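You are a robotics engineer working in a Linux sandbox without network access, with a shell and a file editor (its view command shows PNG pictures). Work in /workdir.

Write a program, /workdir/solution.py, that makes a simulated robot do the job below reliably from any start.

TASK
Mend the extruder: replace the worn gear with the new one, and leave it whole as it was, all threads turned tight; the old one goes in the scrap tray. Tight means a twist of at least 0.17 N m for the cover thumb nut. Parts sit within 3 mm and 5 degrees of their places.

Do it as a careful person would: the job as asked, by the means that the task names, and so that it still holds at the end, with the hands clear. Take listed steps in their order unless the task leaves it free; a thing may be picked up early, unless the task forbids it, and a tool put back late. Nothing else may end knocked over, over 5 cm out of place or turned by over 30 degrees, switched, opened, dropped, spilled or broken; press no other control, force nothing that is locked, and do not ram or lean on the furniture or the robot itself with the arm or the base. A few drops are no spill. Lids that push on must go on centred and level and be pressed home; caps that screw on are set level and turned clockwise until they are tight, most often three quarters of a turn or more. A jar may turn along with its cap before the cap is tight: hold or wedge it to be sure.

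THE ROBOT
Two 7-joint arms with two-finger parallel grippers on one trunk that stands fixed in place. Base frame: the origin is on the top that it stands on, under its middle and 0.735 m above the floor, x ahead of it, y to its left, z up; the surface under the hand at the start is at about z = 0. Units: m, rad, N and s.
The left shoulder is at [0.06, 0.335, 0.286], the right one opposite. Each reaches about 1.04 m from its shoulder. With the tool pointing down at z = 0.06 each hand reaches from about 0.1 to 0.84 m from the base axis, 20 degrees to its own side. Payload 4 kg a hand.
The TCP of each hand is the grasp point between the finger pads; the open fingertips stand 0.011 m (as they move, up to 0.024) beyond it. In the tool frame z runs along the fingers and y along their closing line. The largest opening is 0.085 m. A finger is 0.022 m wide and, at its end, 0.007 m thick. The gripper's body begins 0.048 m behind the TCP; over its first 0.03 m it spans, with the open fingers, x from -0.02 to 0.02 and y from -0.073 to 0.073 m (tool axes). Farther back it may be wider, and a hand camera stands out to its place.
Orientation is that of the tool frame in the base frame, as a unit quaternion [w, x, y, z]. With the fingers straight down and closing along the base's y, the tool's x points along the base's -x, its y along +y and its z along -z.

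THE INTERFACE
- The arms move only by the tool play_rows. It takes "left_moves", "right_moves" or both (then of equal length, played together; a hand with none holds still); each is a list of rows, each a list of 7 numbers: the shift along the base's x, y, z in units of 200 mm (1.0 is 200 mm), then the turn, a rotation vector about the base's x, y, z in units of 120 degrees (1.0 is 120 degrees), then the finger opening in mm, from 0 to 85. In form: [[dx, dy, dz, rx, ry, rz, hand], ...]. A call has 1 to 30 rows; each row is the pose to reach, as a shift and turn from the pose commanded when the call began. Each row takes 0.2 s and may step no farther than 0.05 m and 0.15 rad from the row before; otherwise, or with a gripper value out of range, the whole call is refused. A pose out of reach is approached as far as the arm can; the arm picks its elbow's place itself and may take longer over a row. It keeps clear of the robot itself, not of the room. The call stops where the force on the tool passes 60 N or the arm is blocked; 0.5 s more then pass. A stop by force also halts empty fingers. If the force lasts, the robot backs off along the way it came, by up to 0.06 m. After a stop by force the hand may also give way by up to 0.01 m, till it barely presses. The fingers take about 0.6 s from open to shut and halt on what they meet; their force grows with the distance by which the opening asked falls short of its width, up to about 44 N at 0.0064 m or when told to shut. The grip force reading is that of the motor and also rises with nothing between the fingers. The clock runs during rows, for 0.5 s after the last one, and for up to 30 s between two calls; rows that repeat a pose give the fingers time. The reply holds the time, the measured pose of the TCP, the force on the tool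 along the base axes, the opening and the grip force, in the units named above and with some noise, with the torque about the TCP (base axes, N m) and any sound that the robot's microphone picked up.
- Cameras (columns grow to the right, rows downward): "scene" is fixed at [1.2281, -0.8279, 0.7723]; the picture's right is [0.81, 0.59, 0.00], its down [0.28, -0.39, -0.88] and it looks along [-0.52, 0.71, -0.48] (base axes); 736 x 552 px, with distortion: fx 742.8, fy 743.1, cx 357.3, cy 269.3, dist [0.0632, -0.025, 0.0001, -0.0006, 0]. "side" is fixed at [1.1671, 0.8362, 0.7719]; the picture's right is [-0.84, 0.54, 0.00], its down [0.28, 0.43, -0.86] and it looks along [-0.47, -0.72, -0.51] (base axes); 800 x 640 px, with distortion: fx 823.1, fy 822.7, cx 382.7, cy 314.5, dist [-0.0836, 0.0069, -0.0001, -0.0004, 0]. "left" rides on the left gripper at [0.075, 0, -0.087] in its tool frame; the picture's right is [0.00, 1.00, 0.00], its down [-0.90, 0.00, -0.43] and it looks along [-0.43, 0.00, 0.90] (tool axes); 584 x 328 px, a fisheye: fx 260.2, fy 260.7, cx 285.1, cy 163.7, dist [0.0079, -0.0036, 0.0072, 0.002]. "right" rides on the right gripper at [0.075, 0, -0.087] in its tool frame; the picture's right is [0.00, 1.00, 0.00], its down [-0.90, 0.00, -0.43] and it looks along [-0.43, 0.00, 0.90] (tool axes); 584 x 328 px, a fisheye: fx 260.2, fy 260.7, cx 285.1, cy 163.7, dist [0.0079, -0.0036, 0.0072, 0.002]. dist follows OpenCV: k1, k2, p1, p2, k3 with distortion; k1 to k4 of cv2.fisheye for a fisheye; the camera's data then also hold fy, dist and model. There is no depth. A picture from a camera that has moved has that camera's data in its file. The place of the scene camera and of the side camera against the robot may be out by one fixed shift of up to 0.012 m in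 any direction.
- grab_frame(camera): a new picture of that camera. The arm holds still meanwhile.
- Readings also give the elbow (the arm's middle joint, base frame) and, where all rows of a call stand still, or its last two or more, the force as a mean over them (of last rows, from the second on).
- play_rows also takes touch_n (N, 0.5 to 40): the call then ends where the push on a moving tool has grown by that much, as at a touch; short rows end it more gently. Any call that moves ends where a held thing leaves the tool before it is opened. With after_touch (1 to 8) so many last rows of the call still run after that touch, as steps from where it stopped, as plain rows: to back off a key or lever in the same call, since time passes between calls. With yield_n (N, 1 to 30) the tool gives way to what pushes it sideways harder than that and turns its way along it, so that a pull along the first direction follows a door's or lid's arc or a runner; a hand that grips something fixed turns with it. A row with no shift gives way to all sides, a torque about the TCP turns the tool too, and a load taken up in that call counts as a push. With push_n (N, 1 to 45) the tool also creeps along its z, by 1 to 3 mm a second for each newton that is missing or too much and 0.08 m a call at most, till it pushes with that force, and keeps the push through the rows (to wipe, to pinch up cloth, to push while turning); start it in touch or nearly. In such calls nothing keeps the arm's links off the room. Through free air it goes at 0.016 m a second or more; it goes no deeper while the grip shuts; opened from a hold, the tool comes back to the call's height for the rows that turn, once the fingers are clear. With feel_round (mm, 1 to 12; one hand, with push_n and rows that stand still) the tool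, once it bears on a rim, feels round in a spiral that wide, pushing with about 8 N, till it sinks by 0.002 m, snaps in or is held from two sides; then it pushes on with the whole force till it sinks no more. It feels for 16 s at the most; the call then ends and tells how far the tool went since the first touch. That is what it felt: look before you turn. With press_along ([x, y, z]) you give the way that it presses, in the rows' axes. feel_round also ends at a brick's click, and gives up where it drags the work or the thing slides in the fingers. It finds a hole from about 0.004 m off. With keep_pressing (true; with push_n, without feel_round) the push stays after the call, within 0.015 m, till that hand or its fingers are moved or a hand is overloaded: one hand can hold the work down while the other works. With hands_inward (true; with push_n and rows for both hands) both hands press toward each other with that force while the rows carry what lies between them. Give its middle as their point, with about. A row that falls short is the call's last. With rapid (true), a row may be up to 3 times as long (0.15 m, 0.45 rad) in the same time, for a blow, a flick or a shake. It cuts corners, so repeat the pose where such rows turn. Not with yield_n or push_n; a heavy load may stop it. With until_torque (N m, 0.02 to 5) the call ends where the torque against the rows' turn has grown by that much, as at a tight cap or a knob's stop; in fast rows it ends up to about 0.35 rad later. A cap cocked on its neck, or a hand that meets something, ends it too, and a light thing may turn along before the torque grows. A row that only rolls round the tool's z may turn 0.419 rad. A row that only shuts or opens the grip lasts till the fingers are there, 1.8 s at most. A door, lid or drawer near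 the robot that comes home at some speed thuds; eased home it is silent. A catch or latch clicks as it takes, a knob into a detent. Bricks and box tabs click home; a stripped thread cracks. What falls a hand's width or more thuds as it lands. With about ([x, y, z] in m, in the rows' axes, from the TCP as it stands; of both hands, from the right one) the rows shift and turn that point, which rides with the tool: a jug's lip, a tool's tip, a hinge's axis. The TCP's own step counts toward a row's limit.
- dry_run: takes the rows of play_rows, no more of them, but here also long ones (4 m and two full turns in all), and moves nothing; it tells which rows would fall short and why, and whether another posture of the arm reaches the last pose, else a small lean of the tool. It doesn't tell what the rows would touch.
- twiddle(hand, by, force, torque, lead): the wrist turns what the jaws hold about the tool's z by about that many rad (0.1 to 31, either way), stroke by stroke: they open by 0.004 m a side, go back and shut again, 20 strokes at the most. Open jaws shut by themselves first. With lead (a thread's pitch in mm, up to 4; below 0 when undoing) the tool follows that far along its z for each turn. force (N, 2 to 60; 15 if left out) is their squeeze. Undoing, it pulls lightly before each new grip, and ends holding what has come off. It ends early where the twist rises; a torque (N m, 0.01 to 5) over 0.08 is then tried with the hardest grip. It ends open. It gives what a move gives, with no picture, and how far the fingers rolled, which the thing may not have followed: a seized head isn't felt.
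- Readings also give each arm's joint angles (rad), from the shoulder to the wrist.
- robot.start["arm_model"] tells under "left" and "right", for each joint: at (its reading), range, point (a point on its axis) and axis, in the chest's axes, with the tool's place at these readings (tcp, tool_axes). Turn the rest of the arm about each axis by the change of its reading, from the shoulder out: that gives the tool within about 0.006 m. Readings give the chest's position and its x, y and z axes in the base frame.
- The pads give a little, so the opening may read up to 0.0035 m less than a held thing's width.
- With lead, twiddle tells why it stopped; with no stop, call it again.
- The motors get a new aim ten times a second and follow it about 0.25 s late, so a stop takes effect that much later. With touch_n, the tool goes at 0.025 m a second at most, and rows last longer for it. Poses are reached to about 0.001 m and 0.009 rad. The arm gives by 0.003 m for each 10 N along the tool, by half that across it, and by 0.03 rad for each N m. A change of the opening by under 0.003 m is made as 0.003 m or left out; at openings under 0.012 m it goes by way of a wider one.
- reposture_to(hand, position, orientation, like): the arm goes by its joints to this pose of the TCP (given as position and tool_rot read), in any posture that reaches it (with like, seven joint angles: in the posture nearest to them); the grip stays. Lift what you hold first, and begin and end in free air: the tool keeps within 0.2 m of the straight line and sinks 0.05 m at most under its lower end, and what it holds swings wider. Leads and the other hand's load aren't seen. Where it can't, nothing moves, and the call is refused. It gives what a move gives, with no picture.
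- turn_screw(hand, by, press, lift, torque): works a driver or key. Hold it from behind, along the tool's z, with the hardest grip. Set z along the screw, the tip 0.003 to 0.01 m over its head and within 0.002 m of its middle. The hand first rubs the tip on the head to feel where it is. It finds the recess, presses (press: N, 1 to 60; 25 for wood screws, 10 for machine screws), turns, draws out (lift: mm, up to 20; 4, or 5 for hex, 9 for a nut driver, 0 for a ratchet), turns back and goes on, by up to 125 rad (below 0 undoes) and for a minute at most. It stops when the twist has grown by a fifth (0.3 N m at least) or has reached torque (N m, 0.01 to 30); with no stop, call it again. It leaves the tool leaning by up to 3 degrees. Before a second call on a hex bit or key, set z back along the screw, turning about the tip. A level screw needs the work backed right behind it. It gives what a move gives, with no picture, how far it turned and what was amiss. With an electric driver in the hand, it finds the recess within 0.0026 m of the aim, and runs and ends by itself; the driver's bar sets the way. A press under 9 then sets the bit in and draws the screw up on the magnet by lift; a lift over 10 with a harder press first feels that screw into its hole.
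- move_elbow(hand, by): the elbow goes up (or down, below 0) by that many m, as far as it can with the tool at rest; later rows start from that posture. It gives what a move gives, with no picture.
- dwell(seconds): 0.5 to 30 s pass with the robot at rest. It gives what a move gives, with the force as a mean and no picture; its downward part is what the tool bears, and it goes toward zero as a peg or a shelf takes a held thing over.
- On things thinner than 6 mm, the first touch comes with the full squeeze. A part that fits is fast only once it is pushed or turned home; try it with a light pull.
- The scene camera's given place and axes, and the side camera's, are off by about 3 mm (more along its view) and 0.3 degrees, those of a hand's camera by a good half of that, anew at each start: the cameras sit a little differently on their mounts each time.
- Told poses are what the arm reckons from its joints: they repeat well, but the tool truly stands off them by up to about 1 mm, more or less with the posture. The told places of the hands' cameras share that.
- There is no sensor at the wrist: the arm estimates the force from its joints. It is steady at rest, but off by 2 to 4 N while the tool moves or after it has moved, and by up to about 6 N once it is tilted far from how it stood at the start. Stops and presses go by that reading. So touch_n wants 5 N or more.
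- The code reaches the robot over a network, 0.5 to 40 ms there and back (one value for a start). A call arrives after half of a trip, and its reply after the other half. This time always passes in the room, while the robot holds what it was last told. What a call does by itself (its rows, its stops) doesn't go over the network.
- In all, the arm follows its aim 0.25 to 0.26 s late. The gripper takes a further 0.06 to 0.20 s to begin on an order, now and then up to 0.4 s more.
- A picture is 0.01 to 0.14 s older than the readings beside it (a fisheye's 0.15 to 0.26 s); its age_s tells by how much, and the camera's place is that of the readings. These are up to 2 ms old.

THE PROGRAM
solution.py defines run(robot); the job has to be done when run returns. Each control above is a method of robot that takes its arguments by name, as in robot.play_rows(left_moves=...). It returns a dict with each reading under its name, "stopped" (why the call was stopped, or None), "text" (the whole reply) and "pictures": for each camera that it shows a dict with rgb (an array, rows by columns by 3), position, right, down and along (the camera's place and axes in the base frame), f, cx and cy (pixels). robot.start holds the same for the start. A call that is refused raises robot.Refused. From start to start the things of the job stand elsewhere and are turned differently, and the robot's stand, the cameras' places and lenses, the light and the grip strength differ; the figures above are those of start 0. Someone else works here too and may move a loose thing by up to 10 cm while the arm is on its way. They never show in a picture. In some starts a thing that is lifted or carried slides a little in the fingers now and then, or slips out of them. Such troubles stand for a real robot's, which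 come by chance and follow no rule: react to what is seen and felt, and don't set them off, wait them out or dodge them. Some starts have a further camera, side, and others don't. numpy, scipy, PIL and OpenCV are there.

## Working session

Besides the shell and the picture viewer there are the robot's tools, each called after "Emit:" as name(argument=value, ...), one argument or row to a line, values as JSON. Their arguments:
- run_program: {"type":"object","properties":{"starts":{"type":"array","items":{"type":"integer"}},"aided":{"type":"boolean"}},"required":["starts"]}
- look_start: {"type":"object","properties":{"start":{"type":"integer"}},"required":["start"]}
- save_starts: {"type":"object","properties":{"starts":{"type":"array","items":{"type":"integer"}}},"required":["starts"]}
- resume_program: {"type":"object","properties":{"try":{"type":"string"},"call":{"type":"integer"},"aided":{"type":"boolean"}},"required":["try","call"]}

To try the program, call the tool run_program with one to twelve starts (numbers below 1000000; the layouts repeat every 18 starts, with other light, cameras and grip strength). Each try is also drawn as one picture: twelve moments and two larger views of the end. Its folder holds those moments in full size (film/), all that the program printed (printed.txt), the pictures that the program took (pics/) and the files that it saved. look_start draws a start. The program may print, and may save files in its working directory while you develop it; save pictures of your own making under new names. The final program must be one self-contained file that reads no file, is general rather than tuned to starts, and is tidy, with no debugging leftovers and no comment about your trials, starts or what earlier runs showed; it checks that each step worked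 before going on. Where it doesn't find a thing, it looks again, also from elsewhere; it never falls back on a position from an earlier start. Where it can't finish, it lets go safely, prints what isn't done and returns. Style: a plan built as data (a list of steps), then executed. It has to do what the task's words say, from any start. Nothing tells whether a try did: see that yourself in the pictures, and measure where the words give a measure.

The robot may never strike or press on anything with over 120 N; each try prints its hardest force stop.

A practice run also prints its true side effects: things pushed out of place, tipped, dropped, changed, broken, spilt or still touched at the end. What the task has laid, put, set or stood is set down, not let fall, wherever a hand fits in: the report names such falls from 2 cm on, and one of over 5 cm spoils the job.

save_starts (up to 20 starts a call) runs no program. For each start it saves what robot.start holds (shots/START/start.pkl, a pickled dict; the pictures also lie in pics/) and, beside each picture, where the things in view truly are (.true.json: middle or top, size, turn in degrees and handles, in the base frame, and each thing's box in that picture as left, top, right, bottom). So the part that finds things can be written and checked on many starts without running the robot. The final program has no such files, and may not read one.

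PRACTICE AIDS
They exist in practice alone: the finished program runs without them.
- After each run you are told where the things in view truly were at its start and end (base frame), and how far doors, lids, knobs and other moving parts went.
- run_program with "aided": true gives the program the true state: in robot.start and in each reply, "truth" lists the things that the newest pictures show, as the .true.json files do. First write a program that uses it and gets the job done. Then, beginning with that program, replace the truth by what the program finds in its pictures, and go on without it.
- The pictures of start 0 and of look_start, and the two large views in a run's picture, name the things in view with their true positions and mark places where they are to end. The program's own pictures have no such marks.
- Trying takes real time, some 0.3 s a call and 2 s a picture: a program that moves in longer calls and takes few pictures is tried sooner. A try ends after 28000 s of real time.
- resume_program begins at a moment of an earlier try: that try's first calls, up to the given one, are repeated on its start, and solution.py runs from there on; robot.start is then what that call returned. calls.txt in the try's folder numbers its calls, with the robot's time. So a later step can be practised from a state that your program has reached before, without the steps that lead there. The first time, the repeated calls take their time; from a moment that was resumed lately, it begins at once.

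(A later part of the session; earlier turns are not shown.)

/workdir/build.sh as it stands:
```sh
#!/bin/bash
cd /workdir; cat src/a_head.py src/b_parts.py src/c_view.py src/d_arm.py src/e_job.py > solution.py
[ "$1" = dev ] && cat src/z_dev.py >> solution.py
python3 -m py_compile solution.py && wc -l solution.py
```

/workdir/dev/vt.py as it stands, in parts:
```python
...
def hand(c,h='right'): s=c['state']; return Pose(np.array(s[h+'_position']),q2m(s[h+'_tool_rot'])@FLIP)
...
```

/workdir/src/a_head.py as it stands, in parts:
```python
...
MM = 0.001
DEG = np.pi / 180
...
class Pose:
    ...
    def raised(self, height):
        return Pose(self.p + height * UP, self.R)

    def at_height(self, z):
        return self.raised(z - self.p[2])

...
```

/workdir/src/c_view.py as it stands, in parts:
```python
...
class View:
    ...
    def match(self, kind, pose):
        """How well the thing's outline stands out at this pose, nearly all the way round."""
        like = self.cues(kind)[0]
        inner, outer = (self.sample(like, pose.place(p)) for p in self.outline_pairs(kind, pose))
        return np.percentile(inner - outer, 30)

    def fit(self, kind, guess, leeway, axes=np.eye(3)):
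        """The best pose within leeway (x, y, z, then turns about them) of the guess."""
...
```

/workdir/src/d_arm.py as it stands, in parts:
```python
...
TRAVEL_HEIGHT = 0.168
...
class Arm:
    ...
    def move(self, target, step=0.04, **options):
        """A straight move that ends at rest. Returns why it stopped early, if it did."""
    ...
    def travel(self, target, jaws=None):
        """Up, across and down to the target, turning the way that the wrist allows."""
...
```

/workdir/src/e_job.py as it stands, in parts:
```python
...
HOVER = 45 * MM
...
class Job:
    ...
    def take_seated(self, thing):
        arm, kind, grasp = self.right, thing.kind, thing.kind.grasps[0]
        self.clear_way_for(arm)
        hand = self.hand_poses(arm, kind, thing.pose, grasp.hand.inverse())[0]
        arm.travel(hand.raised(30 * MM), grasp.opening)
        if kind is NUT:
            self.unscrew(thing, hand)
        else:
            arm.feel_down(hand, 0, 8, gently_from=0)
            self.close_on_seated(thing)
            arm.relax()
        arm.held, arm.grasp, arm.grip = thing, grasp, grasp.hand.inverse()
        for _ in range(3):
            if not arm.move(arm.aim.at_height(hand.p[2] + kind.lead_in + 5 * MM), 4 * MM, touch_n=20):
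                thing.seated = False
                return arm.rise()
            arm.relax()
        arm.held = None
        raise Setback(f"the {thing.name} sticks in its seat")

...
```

```bash
cd /workdir; awk 'length > 100 {print FILENAME": "FNR": "length": "$0}' src/[a-e]*.py; cat src/z_dev.py; df -h /workdir | tail -1; du -sh runs
```

```text
src/c_view.py: 109: 102:             return -np.maximum(inner - outer, 0).mean(axis=1) * (1 - 0.02 * (values ** 2).sum(axis=0))
src/e_job.py: 176: 101:         """Finds a loose thing again, in this view if it can. Tells whether it was where expected."""
src/e_job.py: 217: 104:             arm.travel(hand.raised(HOVER) if room > 0 else hand.at_height(TRAVEL_HEIGHT), grasp.opening)
src/e_job.py: 254: 102:             if not arm.move(arm.aim.at_height(hand.p[2] + kind.lead_in + 5 * MM), 4 * MM, touch_n=20):
src/e_job.py: 479: 101:             seen = view.fit(kind, thing.pose, [2 * MM, 2 * MM, 0, 0, 0, 2 * DEG * bool(kind.period)])


# ================= development tail (logging only) =================
import pickle, traceback, time as _time
_log = open("log.txt", "w"); _count = [0, 0]
def _f(v, n=1): return "(" + " ".join(f"{x:.{n}f}" for x in v) + ")"
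def _p(P): return "None" if P is None else f"{_f(P.p*1000)} yaw{P.yaw/DEG:.1f} tilt{P.tilt/DEG:.1f}"
def LOG(*a): print(*a, file=_log, flush=True)
_call = Arm.call
def _logged(self, control, **kw):
    rep = _call(self, control, **kw); _count[0] += 1; r = self.readings
    a = self if control != "grab_frame" else None
    if a is None:
        _count[1] += 1; cam = kw["camera"]; pic = dict(rep["pictures"][cam])
        pic["state"] = {k: v for k, v in r.items() if k not in ("pictures", "text", "arm_model")}
        j = _job[0]; arm = j.arms.get(cam)
        pic["white"] = j.white.get(cam); pic["shift"] = arm.camera_shift if arm else None
        pic["held"] = (arm.held.name, arm.grip.p, arm.grip.R) if arm and arm.held else None
        pickle.dump(pic, open(f"p{_count[1]:03d}.pkl", "wb"))
        LOG(f"  #{_count[0]} t={r['t']} PIC p{_count[1]:03d} {cam}")
        if arm and arm.held and "truth" in r:
            for t in r["truth"]:
                c = np.array([*t["centre"][:2], t["foot_top_z"][0]]) if "foot_top_z" in t else None
                if c is not None and arm.held.name.split()[-1] in t["name"] and np.linalg.norm(c - arm.pose.p) < .05 and ("thumb" in t["name"]) == (arm.held.kind is NUT):
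                    LOG("      truth in hand", t["name"], _f(arm.pose.inverse().place(c) * 1000), "tilt", t["tilt"])
        return rep
    extra = [l for l in rep["text"].split("\n") if not l.startswith(("left_", "right_", "chest", "t:")) and "joints allow" not in l and l.strip()]
    extra = [l.replace("the force on the tool changed by as much as was asked; the commanded pose now lies on the row's line, as far along as the tool got", "TOUCH") for l in extra]
    s = a.side; opts = {k: v for k, v in kw.items() if not k.endswith("_moves")}
    LOG(f"  #{_count[0]} t={r['t']} {s[0]} {traceback.extract_stack()[-3].name}<{traceback.extract_stack()[-4].name} {opts or ''} {_p(a.pose)} F{_f(r[s+'_force'],0)} Tz{r[s+'_torque'][2]:.2f} o={a.opening*1000:.1f}/{r[s+'_gripper_force']:.0f} w={a.wrist:.2f} ez={r[s+'_elbow'][2]:.2f}", extra or "")
    return rep
Arm.call = _logged
_job = [None]; _init = Job.__init__
def _init2(self, robot): _init(self, robot); _job[0] = self
Job.__init__ = _init2
def _wrap(cls, name, show):
    inner = getattr(cls, name)
    def outer(self, *a, **k):
        out = inner(self, *a, **k); LOG("    =", name, show(self, out, *a)); return out
    outer.__name__ = name; setattr(cls, name, outer)
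_wrap(Job, "spot", lambda j, o, v, t, *a: f"{t.name} r{max(a[1])*1000:.0f} " + (f"{_p(t.pose)} m{v.match(t.kind, t.pose):.2f}" if o else "None"))
_wrap(Job, "check_cover", lambda j, o: _p(j.frame))
_wrap(Job, "free_place", lambda j, o, *a: _p(j.frame.inverse() @ o))
_wrap(Job, "best_grasp", lambda j, o, arm, t: f"{t.kind.grasps.index(o[0])} {_p(o[1])} room {o[2]*1000:.0f}")
_wrap(Job, "screw_down", lambda j, o, n, h: f"undone {n.undone:.1f}")
PLAN = [(getattr(Job, a.__name__), n) for a, n in PLAN]
_wrap(Job, "grip_seen", lambda j, o, arm, v, d: f"{arm.held.name} depth{d*1000:.0f} {_p(o)} was {_p(arm.grip)}")
_wrap(Job, "measure_extruder", lambda j, o, c: f"{_p(j.frame)} shift {_f(j.right.camera_shift*1000, 2)} white {j.white}")
_wrap(Arm, "feel_down", lambda a, o, *r: f"short {o*1000:.1f}")
_wrap(Arm, "tug", lambda a, o: o)
_fd = Arm.feel_down
def _fd2(self, *a, **k):
    if self.held: self.call("grab_frame", camera=self.side)
    return _fd(self, *a, **k)
Arm.feel_down = _fd2
_carry = carry_out
def carry_out(job, step, troubles):
    LOG("STEP", describe(step), "call", _count[0])
    pickle.dump(dict(frame=job.frame and (job.frame.p, job.frame.R), white=job.white, step=describe(step),
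                     arms={s: (a.camera_shift, a.easy_yaw, a.jaws) for s, a in job.arms.items()},
                     things={n: (t.seated, t.pose and (t.pose.p, t.pose.R), t.undone) for n, t in job.things.items()}), open(f"state{_count[0]:03d}.pk", "wb"))
    return _carry(job, step, troubles)
_print = print
def print(*a, **k):
    _print(*a, **k)
    if "file" not in k: _print("!!", *a, file=_log, flush=True)
/dev/vda        252G  4.4G   77G   6% /
2.9G	runs
```

```bash
cd /workdir; cp -r src src_v018; python3 - <<'E'
import re
def sub(f,a,b):
    s=open(f).read(); assert s.count(a)==1,(f,a,s.count(a)); open(f,'w').write(s.replace(a,b))
sub('src/c_view.py',"""            return -np.maximum(inner - outer, 0).mean(axis=1) * (1 - 0.02 * (values ** 2).sum(axis=0))
""","""            contrast = np.maximum(inner - outer, 0).mean(axis=1)
            return -contrast * (1 - 0.02 * (values ** 2).sum(axis=0))
""")
sub('src/e_job.py','''"""Finds a loose thing again, in this view if it can. Tells whether it was where expected."""''','''"""Finds a loose thing again, in this view if it can. Tells if it was where expected."""''')
sub('src/e_job.py',"""            arm.travel(hand.raised(HOVER) if room > 0 else hand.at_height(TRAVEL_HEIGHT), grasp.opening)
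""","""            above = hand.raised(HOVER) if room > 0 else hand.at_height(TRAVEL_HEIGHT)
            arm.travel(above, grasp.opening)
""")
sub('src/e_job.py',"""        for _ in range(3):
            if not arm.move(arm.aim.at_height(hand.p[2] + kind.lead_in + 5 * MM), 4 * MM, touch_n=20):
""","""        free_height = hand.p[2] + kind.lead_in + 5 * MM
        for _ in range(3):
            if not arm.move(arm.aim.at_height(free_height), 4 * MM, touch_n=20):
""")
sub('src/e_job.py',"""            seen = view.fit(kind, thing.pose, [2 * MM, 2 * MM, 0, 0, 0, 2 * DEG * bool(kind.period)])
            if view.match(kind, seen) < 0.4:
""","""            leeway = [2 * MM, 2 * MM, 0, 0, 0, 2 * DEG if kind.period else 0]
            if view.match(kind, view.fit(kind, thing.pose, leeway)) < 0.4:
""")
E
./build.sh dev
```

```text
1287 solution.py
```

Emit:
run_program(
  starts=[362,364,366,372,374,375,376,377,360,361,363,365],
)

```text
start 362: the program ran to its end; ended at 870 s after 492 calls; force stops 0; side effects: none; picture: runs/020_start362/film.png
truly, at the start (base frame, m): new gear middle [0.51, 0.254, 0.024], turned -136.0 degrees; idler arm middle [0.579, 0.051, 0.086], turned 90.0 degrees; shaft bearing middle [0.57, 0.03, 0.099], turned 90.0 degrees; gear cover middle [0.57, 0.03, 0.098], turned 90.0 degrees; cover thumb nut middle [0.57, -0.022, 0.108], turned 90.0 degrees; cover thumb nut middle [0.57, 0.082, 0.108], turned 90.0 degrees; worn gear middle [0.57, 0.03, 0.082], turned 90.0 degrees; extruder scrap top [0.645, 0.255, 0.015], turned 90.0 degrees; leaflet middle [0.293, 0.049, 0.133], turned 93.0 degrees; extruder body middle [0.57, 0.03, 0.059], turned 90.0 degrees; extruder service board middle [0.57, 0.03, 0.011], turned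 90.0 degrees; scrap tray middle [0.645, 0.255, 0.023], turned 90.0 degrees
truly, at the end (base frame, m): new gear middle [0.571, 0.031, 0.082], turned -125.0 degrees; idler arm middle [0.581, 0.052, 0.086], turned 91.0 degrees; shaft bearing middle [0.571, 0.031, 0.099], turned 90.0 degrees; gear cover middle [0.571, 0.031, 0.098], turned 90.0 degrees; cover thumb nut middle [0.571, -0.021, 0.108], turned 84.0 degrees; cover thumb nut middle [0.571, 0.083, 0.108], turned 95.0 degrees; worn gear middle [0.647, 0.254, 0.028], turned 142.0 degrees; extruder scrap top [0.646, 0.256, 0.015], turned 90.0 degrees; scrap tray middle [0.646, 0.256, 0.023], turned 90.0 degrees; leaflet middle [0.293, 0.049, 0.133], turned 93.0 degrees
The extruder is whole again with its new gear, and the worn gear is in the tray.

start 364: the program ran to its end; ended at 839 s after 477 calls; force stops 0; side effects: none; picture: runs/020_start364/film.png
truly, at the start (base frame, m): new gear middle [0.565, 0.11, 0.024], turned 1.0 degrees; idler arm middle [0.58, -0.049, 0.086], turned 90.0 degrees; shaft bearing middle [0.57, -0.07, 0.099], turned 90.0 degrees; gear cover middle [0.57, -0.07, 0.098], turned 90.0 degrees; cover thumb nut middle [0.57, -0.122, 0.108], turned 90.0 degrees; cover thumb nut middle [0.57, -0.018, 0.108], turned 90.0 degrees; worn gear middle [0.57, -0.07, 0.082], turned 90.0 degrees; extruder scrap top [0.645, 0.155, 0.015], turned 90.0 degrees; leaflet middle [0.271, -0.097, 0.133], turned 99.0 degrees; extruder body middle [0.57, -0.07, 0.059], turned 90.0 degrees; extruder service board middle [0.57, -0.07, 0.011], turned 90.0 degrees
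truly, at the end (base frame, m): new gear middle [0.571, -0.069, 0.082], turned 1.0 degrees; idler arm middle [0.581, -0.048, 0.086], turned 91.0 degrees; shaft bearing middle [0.571, -0.069, 0.099], turned 91.0 degrees; gear cover middle [0.571, -0.069, 0.098], turned 90.0 degrees; cover thumb nut middle [0.571, -0.121, 0.108], turned 95.0 degrees; cover thumb nut middle [0.571, -0.017, 0.108], turned 106.0 degrees; worn gear middle [0.648, 0.153, 0.028], turned 107.0 degrees; extruder scrap top [0.646, 0.155, 0.015], turned 90.0 degrees; leaflet middle [0.271, -0.097, 0.133], turned 99.0 degrees; scrap tray middle [0.646, 0.155, 0.023], turned 90.0 degrees
The extruder is whole again with its new gear, and the worn gear is in the tray.

start 366: the program ran to its end; ended at 860 s after 496 calls; force stops 0; side effects: none; picture: runs/020_start366/film.png
truly, at the start (base frame, m): new gear middle [0.49, 0.157, 0.024], turned 36.0 degrees; idler arm middle [0.529, 0.001, 0.086], turned 90.0 degrees; shaft bearing middle [0.52, -0.02, 0.099], turned 90.0 degrees; gear cover middle [0.52, -0.02, 0.098], turned 90.0 degrees; cover thumb nut middle [0.52, -0.072, 0.108], turned 90.0 degrees; cover thumb nut middle [0.52, 0.032, 0.108], turned 90.0 degrees; worn gear middle [0.52, -0.02, 0.082], turned 90.0 degrees; extruder scrap top [0.595, 0.205, 0.015], turned 90.0 degrees; scrap tray middle [0.595, 0.205, 0.023], turned 90.0 degrees; leaflet middle [0.213, 0.009, 0.133], turned 91.0 degrees; extruder body middle [0.52, -0.02, 0.059], turned 90.0 degrees; extruder service board middle [0.52, -0.02, 0.011], turned 90.0 degrees
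truly, at the end (base frame, m): new gear middle [0.519, -0.02, 0.082], turned 36.0 degrees; idler arm middle [0.528, 0.001, 0.086], turned 90.0 degrees; shaft bearing middle [0.518, -0.02, 0.099], turned 160.0 degrees; gear cover middle [0.519, -0.02, 0.098], turned 90.0 degrees; cover thumb nut middle [0.518, -0.072, 0.108], turned 73.0 degrees; cover thumb nut middle [0.519, 0.032, 0.108], turned 107.0 degrees; worn gear middle [0.596, 0.203, 0.028], turned 143.0 degrees; extruder scrap top [0.595, 0.205, 0.015], turned 90.0 degrees; scrap tray middle [0.595, 0.205, 0.023], turned 90.0 degrees
install bearing: the fingers did not get hold of the bearing
The extruder is whole again with its new gear, and the worn gear is in the tray.

start 372: the program ran to its end; ended at 779 s after 458 calls; force stops 0; side effects: none; picture: runs/020_start372/film.png
truly, at the start (base frame, m): new gear middle [0.431, -0.26, 0.024], turned -127.0 degrees; idler arm middle [0.53, -0.149, 0.086], turned 90.0 degrees; shaft bearing middle [0.52, -0.17, 0.099], turned 90.0 degrees; gear cover middle [0.52, -0.17, 0.098], turned 90.0 degrees; cover thumb nut middle [0.52, -0.222, 0.108], turned 90.0 degrees; cover thumb nut middle [0.52, -0.118, 0.108], turned 90.0 degrees; worn gear middle [0.52, -0.17, 0.082], turned 90.0 degrees; extruder scrap top [0.595, 0.055, 0.015], turned 90.0 degrees; scrap tray middle [0.595, 0.055, 0.023], turned 90.0 degrees; extruder body middle [0.52, -0.17, 0.059], turned 90.0 degrees; extruder service board middle [0.52, -0.17, 0.011], turned 90.0 degrees; leaflet middle [0.242, -0.174, 0.133], turned 93.0 degrees
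truly, at the end (base frame, m): new gear middle [0.519, -0.172, 0.082], turned -126.0 degrees; idler arm middle [0.529, -0.151, 0.086], turned 89.0 degrees; shaft bearing middle [0.52, -0.172, 0.099], turned 99.0 degrees; gear cover middle [0.52, -0.173, 0.098], turned 89.0 degrees; cover thumb nut middle [0.519, -0.224, 0.108], turned 86.0 degrees; cover thumb nut middle [0.52, -0.12, 0.108], turned 112.0 degrees; worn gear middle [0.595, 0.055, 0.028], turned 136.0 degrees; extruder scrap top [0.595, 0.055, 0.015], turned 90.0 degrees; leaflet middle [0.242, -0.174, 0.133], turned 93.0 degrees; extruder body middle [0.519, -0.172, 0.059], turned 89.0 degrees; extruder service board middle [0.52, -0.17, 0.011], turned 90.0 degrees
The extruder is whole again with its new gear, and the worn gear is in the tray.

start 374: the program ran to its end; ended at 845 s after 480 calls; force stops 0; side effects: none; picture: runs/020_start374/film.png
truly, at the start (base frame, m): new gear middle [0.408, 0.058, 0.024], turned -172.0 degrees; idler arm middle [0.529, 0.001, 0.086], turned 90.0 degrees; shaft bearing middle [0.52, -0.02, 0.099], turned 90.0 degrees; gear cover middle [0.52, -0.02, 0.098], turned 90.0 degrees; cover thumb nut middle [0.52, -0.072, 0.108], turned 90.0 degrees; cover thumb nut middle [0.52, 0.032, 0.108], turned 90.0 degrees; worn gear middle [0.52, -0.02, 0.082], turned 90.0 degrees; extruder scrap top [0.595, 0.205, 0.015], turned 90.0 degrees; leaflet middle [0.228, -0.036, 0.133], turned 83.0 degrees; scrap tray middle [0.595, 0.205, 0.023], turned 90.0 degrees; extruder body middle [0.52, -0.02, 0.059], turned 90.0 degrees; extruder service board middle [0.52, -0.02, 0.011], turned 90.0 degrees
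truly, at the end (base frame, m): new gear middle [0.52, -0.02, 0.082], turned 179.0 degrees; idler arm middle [0.53, 0.001, 0.086], turned 90.0 degrees; shaft bearing middle [0.52, -0.02, 0.099], turned 89.0 degrees; gear cover middle [0.519, -0.02, 0.098], turned 89.0 degrees; cover thumb nut middle [0.519, -0.072, 0.108], turned 62.0 degrees; cover thumb nut middle [0.52, 0.032, 0.108], turned 36.0 degrees; worn gear middle [0.595, 0.206, 0.028], turned 143.0 degrees; extruder scrap top [0.595, 0.205, 0.015], turned 90.0 degrees; scrap tray middle [0.595, 0.205, 0.023], turned 90.0 degrees
The extruder is whole again with its new gear, and the worn gear is in the tray.

start 375: the program ran to its end; ended at 841 s after 476 calls; force stops 0; side effects: none; picture: runs/020_start375/film.png
truly, at the start (base frame, m): new gear middle [0.675, -0.061, 0.024], turned -37.0 degrees; idler arm middle [0.58, -0.049, 0.086], turned 90.0 degrees; shaft bearing middle [0.57, -0.07, 0.099], turned 90.0 degrees; gear cover middle [0.57, -0.07, 0.098], turned 90.0 degrees; cover thumb nut middle [0.57, -0.122, 0.108], turned 90.0 degrees; cover thumb nut middle [0.57, -0.018, 0.108], turned 90.0 degrees; worn gear middle [0.57, -0.07, 0.082], turned 90.0 degrees; extruder scrap top [0.645, 0.155, 0.015], turned 90.0 degrees; leaflet middle [0.264, -0.079, 0.133], turned 89.0 degrees; extruder body middle [0.57, -0.07, 0.059], turned 90.0 degrees; extruder service board middle [0.57, -0.07, 0.011], turned 90.0 degrees; scrap tray middle [0.645, 0.155, 0.023], turned 90.0 degrees
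truly, at the end (base frame, m): new gear middle [0.571, -0.07, 0.082], turned -37.0 degrees; idler arm middle [0.581, -0.049, 0.086], turned 90.0 degrees; shaft bearing middle [0.571, -0.07, 0.099], turned 88.0 degrees; gear cover middle [0.571, -0.07, 0.098], turned 89.0 degrees; cover thumb nut middle [0.57, -0.122, 0.108], turned 75.0 degrees; cover thumb nut middle [0.572, -0.018, 0.108], turned 112.0 degrees; worn gear middle [0.646, 0.154, 0.028], turned 152.0 degrees; extruder scrap top [0.646, 0.155, 0.015], turned 90.0 degrees; leaflet middle [0.264, -0.079, 0.133], turned 89.0 degrees; scrap tray middle [0.646, 0.155, 0.023], turned 90.0 degrees
remove first nut: the first nut slipped out of the fingers
The extruder is whole again with its new gear, and the worn gear is in the tray.

start 376: the program ran to its end; ended at 832 s after 480 calls; force stops 0; side effects: none; picture: runs/020_start376/film.png
truly, at the start (base frame, m): new gear middle [0.672, -0.093, 0.024], turned 132.0 degrees; idler arm middle [0.58, -0.049, 0.086], turned 90.0 degrees; shaft bearing middle [0.57, -0.07, 0.099], turned 90.0 degrees; gear cover middle [0.57, -0.07, 0.098], turned 90.0 degrees; cover thumb nut middle [0.57, -0.122, 0.108], turned 90.0 degrees; cover thumb nut middle [0.57, -0.018, 0.108], turned 90.0 degrees; worn gear middle [0.57, -0.07, 0.082], turned 90.0 degrees; extruder scrap top [0.645, 0.084, 0.015], turned 174.0 degrees; leaflet middle [0.27, -0.042, 0.133], turned 95.0 degrees; extruder body middle [0.57, -0.07, 0.059], turned 90.0 degrees; scrap tray middle [0.645, 0.084, 0.023], turned 174.0 degrees; extruder service board middle [0.57, -0.07, 0.011], turned 90.0 degrees
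truly, at the end (base frame, m): new gear middle [0.572, -0.07, 0.082], turned 125.0 degrees; idler arm middle [0.581, -0.049, 0.086], turned 90.0 degrees; shaft bearing middle [0.572, -0.07, 0.099], turned 90.0 degrees; gear cover middle [0.573, -0.07, 0.098], turned 89.0 degrees; cover thumb nut middle [0.572, -0.121, 0.108], turned 84.0 degrees; cover thumb nut middle [0.572, -0.017, 0.108], turned 90.0 degrees; worn gear middle [0.648, 0.084, 0.028], turned 83.0 degrees; extruder scrap top [0.646, 0.084, 0.015], turned 174.0 degrees; leaflet middle [0.27, -0.042, 0.133], turned 95.0 degrees
The extruder is whole again with its new gear, and the worn gear is in the tray.

start 377: the program ran to its end; ended at 782 s after 458 calls; force stops 0; side effects: none; picture: runs/020_start377/film.png
truly, at the start (base frame, m): new gear middle [0.468, 0.021, 0.024], turned -23.0 degrees; idler arm middle [0.58, -0.099, 0.086], turned 90.0 degrees; shaft bearing middle [0.57, -0.12, 0.099], turned 90.0 degrees; gear cover middle [0.57, -0.12, 0.098], turned 90.0 degrees; cover thumb nut middle [0.57, -0.172, 0.108], turned 90.0 degrees; cover thumb nut middle [0.57, -0.068, 0.108], turned 90.0 degrees; worn gear middle [0.57, -0.12, 0.082], turned 90.0 degrees; extruder scrap top [0.58, 0.06, 0.015], turned 15.0 degrees; leaflet middle [0.281, -0.142, 0.133], turned 92.0 degrees; extruder body middle [0.57, -0.12, 0.059], turned 90.0 degrees; extruder service board middle [0.57, -0.12, 0.011], turned 90.0 degrees; scrap tray middle [0.58, 0.06, 0.023], turned 15.0 degrees
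truly, at the end (base frame, m): new gear middle [0.571, -0.119, 0.082], turned -16.0 degrees; idler arm middle [0.58, -0.098, 0.086], turned 90.0 degrees; shaft bearing middle [0.571, -0.119, 0.099], turned 98.0 degrees; gear cover middle [0.571, -0.12, 0.098], turned 90.0 degrees; cover thumb nut middle [0.571, -0.171, 0.108], turned 94.0 degrees; cover thumb nut middle [0.571, -0.067, 0.108], turned 112.0 degrees; worn gear middle [0.581, 0.061, 0.028], turned 87.0 degrees; extruder scrap top [0.58, 0.06, 0.015], turned 15.0 degrees; leaflet middle [0.281, -0.142, 0.133], turned 92.0 degrees; extruder body middle [0.571, -0.119, 0.059], turned 90.0 degrees; extruder service board middle [0.571, -0.12, 0.011], turned 90.0 degrees
The extruder is whole again with its new gear, and the worn gear is in the tray.

start 360: the program ran to its end; ended at 826 s after 478 calls; force stops 0; side effects: none; picture: runs/020_start360/film.png
truly, at the start (base frame, m): new gear middle [0.652, -0.092, 0.024], turned 102.0 degrees; idler arm middle [0.58, -0.049, 0.086], turned 90.0 degrees; shaft bearing middle [0.57, -0.07, 0.099], turned 90.0 degrees; gear cover middle [0.57, -0.07, 0.098], turned 90.0 degrees; cover thumb nut middle [0.57, -0.122, 0.108], turned 90.0 degrees; cover thumb nut middle [0.57, -0.018, 0.108], turned 90.0 degrees; worn gear middle [0.57, -0.07, 0.082], turned 90.0 degrees; extruder scrap top [0.645, 0.155, 0.015], turned 90.0 degrees; leaflet middle [0.291, -0.098, 0.133], turned 94.0 degrees; extruder body middle [0.57, -0.07, 0.059], turned 90.0 degrees; scrap tray middle [0.645, 0.155, 0.023], turned 90.0 degrees; extruder service board middle [0.57, -0.07, 0.011], turned 90.0 degrees
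truly, at the end (base frame, m): new gear middle [0.571, -0.07, 0.082], turned 163.0 degrees; idler arm middle [0.581, -0.05, 0.086], turned 89.0 degrees; shaft bearing middle [0.571, -0.071, 0.099], turned 90.0 degrees; gear cover middle [0.572, -0.07, 0.098], turned 89.0 degrees; cover thumb nut middle [0.57, -0.123, 0.108], turned 73.0 degrees; cover thumb nut middle [0.571, -0.019, 0.108], turned 88.0 degrees; worn gear middle [0.645, 0.156, 0.028], turned 162.0 degrees; extruder scrap top [0.646, 0.155, 0.015], turned 90.0 degrees; leaflet middle [0.291, -0.098, 0.133], turned 94.0 degrees; scrap tray middle [0.646, 0.155, 0.023], turned 90.0 degrees
The extruder is whole again with its new gear, and the worn gear is in the tray.

start 361: the program ran to its end; ended at 847 s after 484 calls; force stops 0; side effects: none; picture: runs/020_start361/film.png
truly, at the start (base frame, m): new gear middle [0.472, -0.012, 0.024], turned -68.0 degrees; idler arm middle [0.58, -0.049, 0.086], turned 90.0 degrees; shaft bearing middle [0.57, -0.07, 0.099], turned 90.0 degrees; gear cover middle [0.57, -0.07, 0.098], turned 90.0 degrees; cover thumb nut middle [0.57, -0.122, 0.108], turned 90.0 degrees; cover thumb nut middle [0.57, -0.018, 0.108], turned 90.0 degrees; worn gear middle [0.57, -0.07, 0.082], turned 90.0 degrees; extruder scrap top [0.645, 0.155, 0.015], turned 90.0 degrees; leaflet middle [0.282, -0.069, 0.133], turned 88.0 degrees; extruder body middle [0.57, -0.07, 0.059], turned 90.0 degrees; scrap tray middle [0.645, 0.155, 0.023], turned 90.0 degrees; extruder service board middle [0.57, -0.07, 0.011], turned 90.0 degrees
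truly, at the end (base frame, m): new gear middle [0.569, -0.072, 0.082], turned -126.0 degrees; idler arm middle [0.578, -0.051, 0.086], turned 90.0 degrees; shaft bearing middle [0.569, -0.072, 0.099], turned 88.0 degrees; gear cover middle [0.568, -0.072, 0.098], turned 90.0 degrees; cover thumb nut middle [0.569, -0.123, 0.108], turned 84.0 degrees; cover thumb nut middle [0.569, -0.02, 0.108], turned 110.0 degrees; worn gear middle [0.645, 0.153, 0.028], turned 36.0 degrees; extruder scrap top [0.645, 0.155, 0.015], turned 90.0 degrees; leaflet middle [0.282, -0.069, 0.133], turned 88.0 degrees; scrap tray middle [0.645, 0.155, 0.023], turned 90.0 degrees
The extruder is whole again with its new gear, and the worn gear is in the tray.

start 363: the program ran to its end; ended at 1055 s after 621 calls; force stops 0; side effects: none; picture: runs/020_start363/film.png
truly, at the start (base frame, m): new gear middle [0.417, 0.028, 0.024], turned 160.0 degrees; idler arm middle [0.529, 0.001, 0.086], turned 90.0 degrees; shaft bearing middle [0.52, -0.02, 0.099], turned 90.0 degrees; gear cover middle [0.52, -0.02, 0.098], turned 90.0 degrees; cover thumb nut middle [0.52, -0.072, 0.108], turned 90.0 degrees; cover thumb nut middle [0.52, 0.032, 0.108], turned 90.0 degrees; worn gear middle [0.52, -0.02, 0.082], turned 90.0 degrees; extruder scrap top [0.446, 0.157, 0.015], turned -82.0 degrees; scrap tray middle [0.446, 0.157, 0.023], turned -82.0 degrees; leaflet middle [0.225, -0.001, 0.133], turned 82.0 degrees; extruder body middle [0.52, -0.02, 0.059], turned 90.0 degrees; extruder service board middle [0.52, -0.02, 0.011], turned 90.0 degrees
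truly, at the end (base frame, m): new gear middle [0.519, -0.021, 0.082], turned 162.0 degrees; idler arm middle [0.528, -0.001, 0.086], turned 89.0 degrees; shaft bearing middle [0.519, -0.021, 0.099], turned 91.0 degrees; gear cover middle [0.519, -0.022, 0.098], turned 89.0 degrees; cover thumb nut middle [0.518, -0.073, 0.108], turned 63.0 degrees; cover thumb nut middle [0.519, 0.031, 0.108], turned 99.0 degrees; worn gear middle [0.445, 0.158, 0.028], turned 44.0 degrees; extruder scrap top [0.446, 0.157, 0.015], turned -82.0 degrees; scrap tray middle [0.446, 0.157, 0.023], turned -82.0 degrees
remove bearing: the bearing is nowhere to be seen
install bearing: the bearing is nowhere to be seen
The extruder is whole again with its new gear, and the worn gear is in the tray.

start 365: the program ran to its end; ended at 826 s after 487 calls; force stops 0; side effects: none; picture: runs/020_start365/film.png
truly, at the start (base frame, m): new gear middle [0.517, 0.047, 0.024], turned 77.0 degrees; idler arm middle [0.58, -0.099, 0.086], turned 90.0 degrees; shaft bearing middle [0.57, -0.12, 0.099], turned 90.0 degrees; gear cover middle [0.57, -0.12, 0.098], turned 90.0 degrees; cover thumb nut middle [0.57, -0.172, 0.108], turned 90.0 degrees; cover thumb nut middle [0.57, -0.068, 0.108], turned 90.0 degrees; worn gear middle [0.57, -0.12, 0.082], turned 90.0 degrees; extruder scrap top [0.645, 0.105, 0.015], turned 90.0 degrees; extruder body middle [0.57, -0.12, 0.059], turned 90.0 degrees; leaflet middle [0.287, -0.107, 0.133], turned 95.0 degrees; extruder service board middle [0.57, -0.12, 0.011], turned 90.0 degrees; scrap tray middle [0.645, 0.105, 0.023], turned 90.0 degrees
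truly, at the end (base frame, m): new gear middle [0.569, -0.121, 0.082], turned 72.0 degrees; idler arm middle [0.579, -0.1, 0.086], turned 91.0 degrees; shaft bearing middle [0.569, -0.121, 0.099], turned 90.0 degrees; gear cover middle [0.57, -0.12, 0.098], turned 89.0 degrees; cover thumb nut middle [0.57, -0.173, 0.108], turned 85.0 degrees; cover thumb nut middle [0.57, -0.069, 0.108], turned 109.0 degrees; worn gear middle [0.648, 0.106, 0.028], turned 35.0 degrees; extruder scrap top [0.645, 0.105, 0.015], turned 90.0 degrees; leaflet middle [0.287, -0.107, 0.133], turned 95.0 degrees; extruder body middle [0.57, -0.121, 0.059], turned 90.0 degrees; extruder service board middle [0.57, -0.12, 0.011], turned 90.0 degrees
The extruder is whole again with its new gear, and the worn gear is in the tray.
```

```bash
cd /workdir; ls runs | tail -13; cat dev/lg; for s in 363 366 375; do echo == $s; grep -n '!!\|^STEP' runs/020_start$s/log.txt | tr '\n' ';' | cut -c1-1500; echo; done
```

```text
019_start9
020_start360
020_start361
020_start362
020_start363
020_start364
020_start365
020_start366
020_start372
020_start374
020_start375
020_start376
020_start377
#!/bin/bash
# lg run from to
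awk -v a=$2 -v b=$3 '{ if (match($0,/^  #[0-9]+/)) n=substr($0,4,RLENGTH-3)+0; if (n>=a && n<=b) print }' /workdir/runs/$1/log.txt | sed 's/; the commanded.*//; s/ t=[0-9.]*//; s/ tilt0\.[0-4]//g; s/move<//; s/stopped in row/row/; s/ (right hand)//; s/ was (.*//; '"s/'touch_n': //" | cut -c1-${4:-170}
== 363
1:STEP spread arms call 0;5:STEP find extruder call 3;20:STEP search new gear call 16;26:STEP search tray call 20;29:STEP remove first nut call 21;109:STEP check cover call 88;115:STEP remove second nut call 92;196:STEP check cover call 160;202:STEP remove cover call 164;221:STEP remove bearing call 178;301:!! remove bearing: the bearing is nowhere to be seen;340:STEP remove idler call 265;360:STEP scrap worn gear call 280;386:STEP install new gear call 300;416:STEP install idler call 321;442:STEP install bearing call 340;508:!! install bearing: the bearing is nowhere to be seen;598:STEP install cover call 453;625:STEP start thread first nut call 472;658:STEP tighten first nut call 496;707:STEP check cover call 542;712:STEP start thread second nut call 545;746:STEP tighten second nut call 570;795:STEP inspect call 616;800:STEP recover call 619;802:STEP withdraw call 620;804:!! The extruder is whole again with its new gear, and the worn gear is in the tray.;

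== 366
1:STEP spread arms call 0;5:STEP find extruder call 3;20:STEP search new gear call 16;26:STEP search tray call 20;29:STEP remove first nut call 21;109:STEP check cover call 88;115:STEP remove second nut call 92;196:STEP check cover call 160;202:STEP remove cover call 164;220:STEP remove bearing call 177;240:STEP remove idler call 192;260:STEP scrap worn gear call 207;316:STEP install new gear call 249;349:STEP install idler call 273;375:STEP install bearing call 292;385:!! install bearing: the fingers did not get hold of the bearing;417:STEP install cover call 320;444:STEP start thread first nut call 339;478:STEP tighten first nut call 364;531:STEP check cover call 414;536:STEP start thread second nut call 417;569:STEP tighten second nut call 441;622:STEP inspect call 491;627:STEP recover call 494;629:STEP withdraw call 495;631:!! The extruder is whole again with its new gear, and the worn gear is in the tray.;

== 375
1:STEP spread arms call 0;5:STEP find extruder call 3;20:STEP search new gear call 16;26:STEP search tray call 20;29:STEP remove first nut call 21;101:!! remove first nut: the first nut slipped out of the fingers;107:STEP check cover call 86;112:STEP remove second nut call 89;193:STEP check cover call 157;199:STEP remove cover call 161;218:STEP remove bearing call 175;238:STEP remove idler call 190;259:STEP scrap worn gear call 206;314:STEP install new gear call 247;347:STEP install idler call 271;373:STEP install bearing call 290;397:STEP install cover call 307;424:STEP start thread first nut call 326;457:STEP tighten first nut call 350;505:STEP check cover call 395;510:STEP start thread second nut call 398;543:STEP tighten second nut call 422;595:STEP inspect call 471;600:STEP recover call 474;602:STEP withdraw call 475;604:!! The extruder is whole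 again with its new gear, and the worn gear is in the tray.;
```

```bash
cd /workdir; grep -n 'spot bearing' runs/020_start*/log.txt | cut -c1-140 | head -90
```

```text
runs/020_start360/log.txt:240:    = spot bearing r20 (472.9 -68.1 11.0) yaw-0.4 tilt0.0 m1.00
runs/020_start360/log.txt:382:    = spot bearing r20 (472.7 -67.7 11.0) yaw-0.4 tilt0.0 m0.99
runs/020_start361/log.txt:238:    = spot bearing r20 (472.4 -87.6 11.0) yaw0.2 tilt0.0 m0.51
runs/020_start361/log.txt:386:    = spot bearing r20 (472.6 -88.7 11.0) yaw0.2 tilt0.0 m0.58
runs/020_start362/log.txt:240:    = spot bearing r20 (473.9 32.2 11.0) yaw0.2 tilt0.0 m0.98
runs/020_start362/log.txt:405:    = spot bearing r20 (474.0 32.1 11.0) yaw0.2 tilt0.0 m0.94
runs/020_start363/log.txt:240:    = spot bearing r20 None
runs/020_start363/log.txt:241:    = spot bearing r110 None
runs/020_start363/log.txt:245:    = spot bearing r330 None
runs/020_start363/log.txt:249:    = spot bearing r330 None
runs/020_start363/log.txt:253:    = spot bearing r330 None
runs/020_start363/log.txt:257:    = spot bearing r330 None
runs/020_start363/log.txt:260:    = spot bearing r330 None
runs/020_start363/log.txt:263:    = spot bearing r330 None
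runs/020_start363/log.txt:267:    = spot bearing r330 None
runs/020_start363/log.txt:272:    = spot bearing r330 None
runs/020_start363/log.txt:275:    = spot bearing r330 None
runs/020_start363/log.txt:278:    = spot bearing r330 None
runs/020_start363/log.txt:283:    = spot bearing r330 None
runs/020_start363/log.txt:288:    = spot bearing r330 None
runs/020_start363/log.txt:291:    = spot bearing r330 None
runs/020_start363/log.txt:294:    = spot bearing r330 None
runs/020_start363/log.txt:300:    = spot bearing r330 None
runs/020_start363/log.txt:306:    = spot bearing r330 None
runs/020_start363/log.txt:310:    = spot bearing r330 None
runs/020_start363/log.txt:314:    = spot bearing r330 None
runs/020_start363/log.txt:318:    = spot bearing r330 None
runs/020_start363/log.txt:321:    = spot bearing r330 None
runs/020_start363/log.txt:324:    = spot bearing r330 None
runs/020_start363/log.txt:328:    = spot bearing r330 None
runs/020_start363/log.txt:333:    = spot bearing r330 None
runs/020_start363/log.txt:336:    = spot bearing r330 None
runs/020_start363/log.txt:339:    = spot bearing r330 (421.8 -34.7 11.0) yaw-0.5 tilt0.0 m0.52
runs/020_start363/log.txt:447:    = spot bearing r20 None
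runs/020_start363/log.txt:448:    = spot bearing r110 None
runs/020_start363/log.txt:452:    = spot bearing r330 None
runs/020_start363/log.txt:456:    = spot bearing r330 None
runs/020_start363/log.txt:460:    = spot bearing r330 None
runs/020_start363/log.txt:464:    = spot bearing r330 None
runs/020_start363/log.txt:467:    = spot bearing r330 None
runs/020_start363/log.txt:470:    = spot bearing r330 None
runs/020_start363/log.txt:474:    = spot bearing r330 None
runs/020_start363/log.txt:479:    = spot bearing r330 None
runs/020_start363/log.txt:482:    = spot bearing r330 None
runs/020_start363/log.txt:485:    = spot bearing r330 None
runs/020_start363/log.txt:490:    = spot bearing r330 None
runs/020_start363/log.txt:495:    = spot bearing r330 None
runs/020_start363/log.txt:498:    = spot bearing r330 None
runs/020_start363/log.txt:501:    = spot bearing r330 None
runs/020_start363/log.txt:507:    = spot bearing r330 None
runs/020_start363/log.txt:513:    = spot bearing r330 None
runs/020_start363/log.txt:517:    = spot bearing r330 None
runs/020_start363/log.txt:521:    = spot bearing r330 None
runs/020_start363/log.txt:525:    = spot bearing r330 None
runs/020_start363/log.txt:528:    = spot bearing r330 None
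runs/020_start363/log.txt:531:    = spot bearing r330 None
runs/020_start363/log.txt:535:    = spot bearing r330 None
runs/020_start363/log.txt:540:    = spot bearing r330 (421.3 -35.0 11.0) yaw-0.5 tilt0.0 m0.50
runs/020_start363/log.txt:546:    = spot bearing r20 None
runs/020_start363/log.txt:547:    = spot bearing r110 None
runs/020_start363/log.txt:551:    = spot bearing r330 None
runs/020_start363/log.txt:555:    = spot bearing r330 None
runs/020_start363/log.txt:559:    = spot bearing r330 None
runs/020_start363/log.txt:563:    = spot bearing r330 None
runs/020_start363/log.txt:566:    = spot bearing r330 None
runs/020_start363/log.txt:569:    = spot bearing r330 None
runs/020_start363/log.txt:573:    = spot bearing r330 None
runs/020_start363/log.txt:578:    = spot bearing r330 (422.0 -36.0 11.0) yaw-0.5 tilt0.0 m0.52
runs/020_start364/log.txt:238:    = spot bearing r20 (474.9 -64.7 11.0) yaw-0.6 tilt0.0 m0.88
runs/020_start364/log.txt:383:    = spot bearing r20 (474.8 -64.8 11.0) yaw-0.6 tilt0.0 m0.98
runs/020_start365/log.txt:241:    = spot bearing r20 (471.0 -114.7 11.0) yaw0.2 tilt0.0 m1.00
runs/020_start365/log.txt:384:    = spot bearing r20 (470.3 -115.7 11.0) yaw0.2 tilt0.0 m1.00
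runs/020_start366/log.txt:239:    = spot bearing r20 (423.7 -16.1 11.0) yaw-0.6 tilt0.0 m1.00
runs/020_start366/log.txt:380:    = spot bearing r20 (423.7 -16.3 11.0) yaw-0.6 tilt0.0 m1.00
runs/020_start366/log.txt:391:    = spot bearing r20 None
runs/020_start366/log.txt:392:    = spot bearing r110 (435.5 41.8 11.0) yaw-0.6 tilt0.0 m0.89
runs/020_start366/log.txt:398:    = spot bearing r20 (435.2 42.0 11.0) yaw-0.6 tilt0.0 m0.98
runs/020_start372/log.txt:240:    = spot bearing r20 (623.0 -190.0 11.0) yaw-0.5 tilt0.0 m0.89
runs/020_start372/log.txt:357:    = spot bearing r20 (623.0 -190.2 11.0) yaw-0.5 tilt0.0 m0.94
runs/020_start374/log.txt:247:    = spot bearing r20 (421.9 -16.3 11.0) yaw-0.2 tilt0.0 m0.93
runs/020_start374/log.txt:384:    = spot bearing r20 (421.4 -17.0 11.0) yaw-0.2 tilt0.0 m0.97
runs/020_start375/log.txt:237:    = spot bearing r20 (475.1 -65.5 11.0) yaw-0.5 tilt0.0 m1.00
runs/020_start375/log.txt:378:    = spot bearing r20 (474.8 -65.4 11.0) yaw-0.5 tilt0.0 m1.00
runs/020_start376/log.txt:245:    = spot bearing r20 (475.8 -65.5 11.0) yaw0.2 tilt0.0 m0.83
runs/020_start376/log.txt:383:    = spot bearing r20 (475.4 -65.9 11.0) yaw0.2 tilt0.0 m0.86
runs/020_start377/log.txt:239:    = spot bearing r20 (474.8 -125.1 11.0) yaw0.5 tilt0.0 m0.86
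runs/020_start377/log.txt:358:    = spot bearing r20 (475.4 -125.0 11.0) yaw0.5 tilt0.0 m0.80
```

```bash
cd /workdir; cat dev/vt.py; cat dev/vw.py; for s in 363 361 377 376; do grep -n -B1 'spot bearing' runs/020_start$s/log.txt | head -2 | cut -c1-120; grep 'measure_extruder' runs/020_start$s/log.txt | cut -c1-330; done
```

```text
import sys,glob,json,pickle,time; sys.path.insert(0,'/workdir/dev')
import vw
for f in ('a_head','b_parts','c_view'): exec(open(f'/workdir/src/{f}.py').read())
np.set_printoptions(precision=2,suppress=True,linewidth=220)
def q2m(q): return Rotation.from_quat([q[1], q[2], q[3], q[0]]).as_matrix()
FLIP=np.diag([-1.,1,-1])
def hand(c,h='right'): s=c['state']; return Pose(np.array(s[h+'_position']),q2m(s[h+'_tool_rot'])@FLIP)
def whitefor(c,p):
    G=np.stack(np.meshgrid(np.linspace(-.14,.14,15),np.linspace(-.29,.29,30),[0]),-1).reshape(-1,3)+[p[0],p[1],.011]
    return View(c).grey_of(G)
def fp(P): 
    v=np.degrees(Rotation.from_matrix(P.R@turn(-P.yaw*UP)).as_rotvec()); return '(%.2f %.2f %.2f | tx%.1f ty%.1f yaw%.1f)'%(*P.p*1000,v[0],v[1],np.degrees(P.yaw))
def draw(v,kind,pose,S=4,half=60):
    u,w=v.pixels(pose.place(np.array([0,0,kind.height/2]))); x0=int(np.clip(u-half,0,v.rgb.shape[1]-2*half)); y0=int(np.clip(w-half,0,v.rgb.shape[0]-2*half))
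    im=vw.gam(cv2.resize(v.data['rgb'][y0:y0+2*half,x0:x0+2*half],None,fx=S,fy=S,interpolation=cv2.INTER_CUBIC)).copy()
    a,b=v.edge_pairs(kind,pose)
    P=np.where((np.linalg.norm(a-b,axis=1)<.0026)[:,None],(a+b)/2,a)
    for u,w in zip(*v.pixels(pose.place(P))): cv2.circle(im,(int((u-x0+.5)*S),int((w-y0+.5)*S)),1,(255,0,255),-1)
    return im
def L(f):
    c=vw.load(f); arm='right' if c['model']=='fisheye' else None
    st=c.get('state'); sh=0.0
    if c.get('shift') is not None:
        side=min(('left','right'),key=lambda h:np.linalg.norm(np.array(st[h+'_position'])-c['position'])); c['side']=side
        sh=hand(c,side).R@c['shift']
    w=c.get('white'); w=np.median(c['rgb']) if w is None else w
    return c,View(c,w,sh)
def truth(c,name): return [t for t in c['state'].get('truth',[]) if name in t['name']]
def tpose(t,off=(0,0)):
    P=upright(*t['centre'][:2],t['foot_top_z'][0],np.radians(t['yaw']-90)); return P@upright(-off[0],-off[1])
import sys,pickle,numpy as np,cv2,json
from PIL import Image
def load(p):
    if p.endswith('.pkl'): return pickle.load(open(p,'rb'))
    d=json.load(open(p[:-4]+'.json')); d={k:(np.array(v) if isinstance(v,list) else v) for k,v in d.items()}
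    d['rgb']=np.array(Image.open(p).convert('RGB')); return d
def project(c,P):
    P=np.asarray(P,float)-c['position']
    x=P@c['right'];y=P@c['down'];z=P@c['along']
    k=c['dist']
    if c['model']=='fisheye':
        r=np.hypot(x,y)+1e-12; t=np.arctan2(r,z); t2=t*t
        s=t*(1+t2*(k[0]+t2*(k[1]+t2*(k[2]+t2*k[3]))))/r
        u,v=x*s,y*s
    else:
        a,b=x/z,y/z; r2=a*a+b*b; g=1+r2*(k[0]+r2*(k[1]+r2*k[4]))
        u=a*g+2*k[2]*a*b+k[3]*(r2+2*a*a); v=b*g+k[2]*(r2+2*b*b)+2*k[3]*a*b
    return np.stack([c['f']*u+c['cx'],c['fy']*v+c['cy']],-1)
def ray(c,uv):
    uv=np.asarray(uv,float).reshape(-1,1,2)
    K=np.array([[c['f'],0,c['cx']],[0,c['fy'],c['cy']],[0,0,1]])
    if c['model']=='fisheye': n=cv2.fisheye.undistortPoints(uv,K,np.array(c['dist'],float))
    else: n=cv2.undistortPoints(uv,K,np.array(c['dist'],float))
    n=n.reshape(-1,2)
    d=n[:,:1]*c['right']+n[:,1:]*c['down']+c['along']
    return d/np.linalg.norm(d,axis=1,keepdims=True)
def onz(c,uv,z):
    d=ray(c,uv); return c['position']+d*((z-c['position'][2])/d[:,2])[:,None]
def ortho(c,cx,cy,z,hx,hy,res):
    xs=np.arange(-hx,hx,res)+cx; ys=np.arange(-hy,hy,res)+cy
    X,Y=np.meshgrid(xs,ys,indexing='ij')
    uv=project(c,np.stack([X,Y,np.full_like(X,z)],-1)).astype(np.float32)
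    return cv2.remap(c['rgb'],uv[...,0],uv[...,1],cv2.INTER_CUBIC)
def gam(im,g=0.7): return (255*(im/255.)**g).astype(np.uint8)
def sheet(ims,cols,out):
    h=max(i.shape[0] for i in ims); w=max(i.shape[1] for i in ims); rows=-(-len(ims)//cols)
    W=np.zeros((rows*h,cols*w,3),np.uint8)
    for k,i in enumerate(ims): W[k//cols*h:k//cols*h+i.shape[0],k%cols*w:k%cols*w+i.shape[1]]=i
    Image.fromarray(W).save(out)
def crop(c,box,s,g=0.7):
    im=c['rgb'][box[1]:box[3],box[0]:box[2]]
    return gam(cv2.resize(im,None,fx=s,fy=s,interpolation=cv2.INTER_CUBIC),g)
if __name__=='__main__':
    a=sys.argv[1:]; out=a[0]; cols=int(a[1]); s=float(a[2]); box=[int(x) for x in a[3].split(',')]
    sheet([crop(load(p),box,s) for p in a[4:]],cols,out)
239-  #193 t=346.9 PIC p017 right
240:    = spot bearing r20 None
  #8 t=13.2 r roll<measure_extruder  (518.2 -19.8 152.4) yaw-89.8 tilt0.3 F(-2 -0 1) Tz0.05 o=85.1/0 w=0.89 ez=0.60 
  #11 t=16.3 r roll<measure_extruder  (517.8 -19.2 152.1) yaw179.8 tilt0.1 F(-1 1 2) Tz0.14 o=85.1/0 w=-0.05 ez=0.54 
  #14 t=19.5 r roll<measure_extruder  (517.7 -18.9 151.3) yaw90.0 tilt0.3 F(2 1 -0) Tz0.07 o=85.1/0 w=-1.48 ez=0.49 
    = measure_extruder (519.5 -19.9 0.0) yaw-0.1 tilt0.0 shift (0.18 1.67 0.16) white {'scene': array([78.      , 82.932976, 85.43107 ], dtype=float32), 'right': array([110.338104, 117.93954 , 123.48398 ], dtype=float32), 'left': array([ 98.24397 , 106.46968 , 111.895325], dtype=float32), 'side': array([88.111115, 94.38933 , 97.
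237-  #191 t=349.0 PIC p017 right
238:    = spot bearing r20 (472.4 -87.6 11.0) yaw0.2 tilt0.0 m0.51
  #7 t=12.3 r roll<measure_extruder  (568.8 -71.6 151.8) yaw-89.8 tilt0.1 F(-0 2 0) Tz0.11 o=85.1/0 w=1.03 ez=0.59 
  #10 t=15.1 r roll<measure_extruder  (569.4 -70.9 152.9) yaw179.5 tilt0.2 F(-1 1 0) Tz0.14 o=85.1/0 w=0.06 ez=0.53 
  #13 t=18.4 r roll<measure_extruder  (568.9 -71.4 152.0) yaw89.8 tilt0.3 F(-2 1 1) Tz0.16 o=85.1/0 w=-1.37 ez=0.47 
    = measure_extruder (569.6 -69.8 0.0) yaw0.1 tilt0.0 shift (-1.07 0.46 2.16) white {'scene': array([83.92127, 91.76896, 94.44617], dtype=float32), 'right': array([78.27617 , 88.06969 , 93.115715], dtype=float32), 'left': array([93.51138, 98.1458 , 99.2321 ], dtype=float32), 'side': array([74.59983, 83.71672, 88.55672], dtype=
238-  #192 t=346.1 PIC p017 right
239:    = spot bearing r20 (474.8 -125.1 11.0) yaw0.5 tilt0.0 m0.86
  #8 t=13.4 r roll<measure_extruder  (568.8 -117.8 152.3) yaw-89.8 tilt0.3 F(4 0 0) Tz-0.02 o=85.1/0 w=1.12 ez=0.61 
  #11 t=16.4 r roll<measure_extruder  (569.2 -117.8 151.6) yaw180.0 tilt0.3 F(3 1 0) Tz-0.15 o=85.1/0 w=0.18 ez=0.54 
  #14 t=19.6 r roll<measure_extruder  (568.5 -117.5 152.1) yaw89.6 tilt0.5 F(2 -1 1) Tz-0.16 o=85.1/0 w=-1.27 ez=0.48 
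    = measure_extruder (570.3 -119.7 0.0) yaw-0.0 tilt0.0 shift (1.72 1.04 0.44) white {'scene': array([101.      , 110.55851 , 114.230255], dtype=float32), 'right': array([85.6199 , 89.96449, 93.     ], dtype=float32), 'left': array([104.53441, 109.74035, 107.86911], dtype=float32), 'side': array([107.87309, 115.     , 117.4218
244-  #196 t=349.5 PIC p018 right
245:    = spot bearing r20 (475.8 -65.5 11.0) yaw0.2 tilt0.0 m0.83
  #9 t=14.5 r roll<measure_extruder  (570.9 -70.0 151.8) yaw-90.0 tilt0.3 F(-0 -1 1) Tz0.01 o=85.3/0 w=1.03 ez=0.59 
  #12 t=17.5 r roll<measure_extruder  (570.8 -69.9 152.5) yaw179.7 tilt0.2 F(-1 -2 1) Tz0.16 o=85.3/0 w=0.07 ez=0.53 
  #15 t=20.7 r roll<measure_extruder  (570.5 -69.5 151.8) yaw90.0 tilt0.1 F(0 -1 1) Tz0.08 o=85.3/0 w=-1.38 ez=0.47 
    = measure_extruder (570.8 -69.5 0.0) yaw0.0 tilt0.0 shift (-0.09 1.26 -0.75) white {'scene': array([ 97.34511, 104.12671, 110.77382], dtype=float32), 'right': array([ 98.67182, 105.27734, 111.0589 ], dtype=float32), 'left': array([ 96.500114, 102.76117 , 105.063446], dtype=float32), 'side': array([91.311874, 95.64064 , 99.11
```

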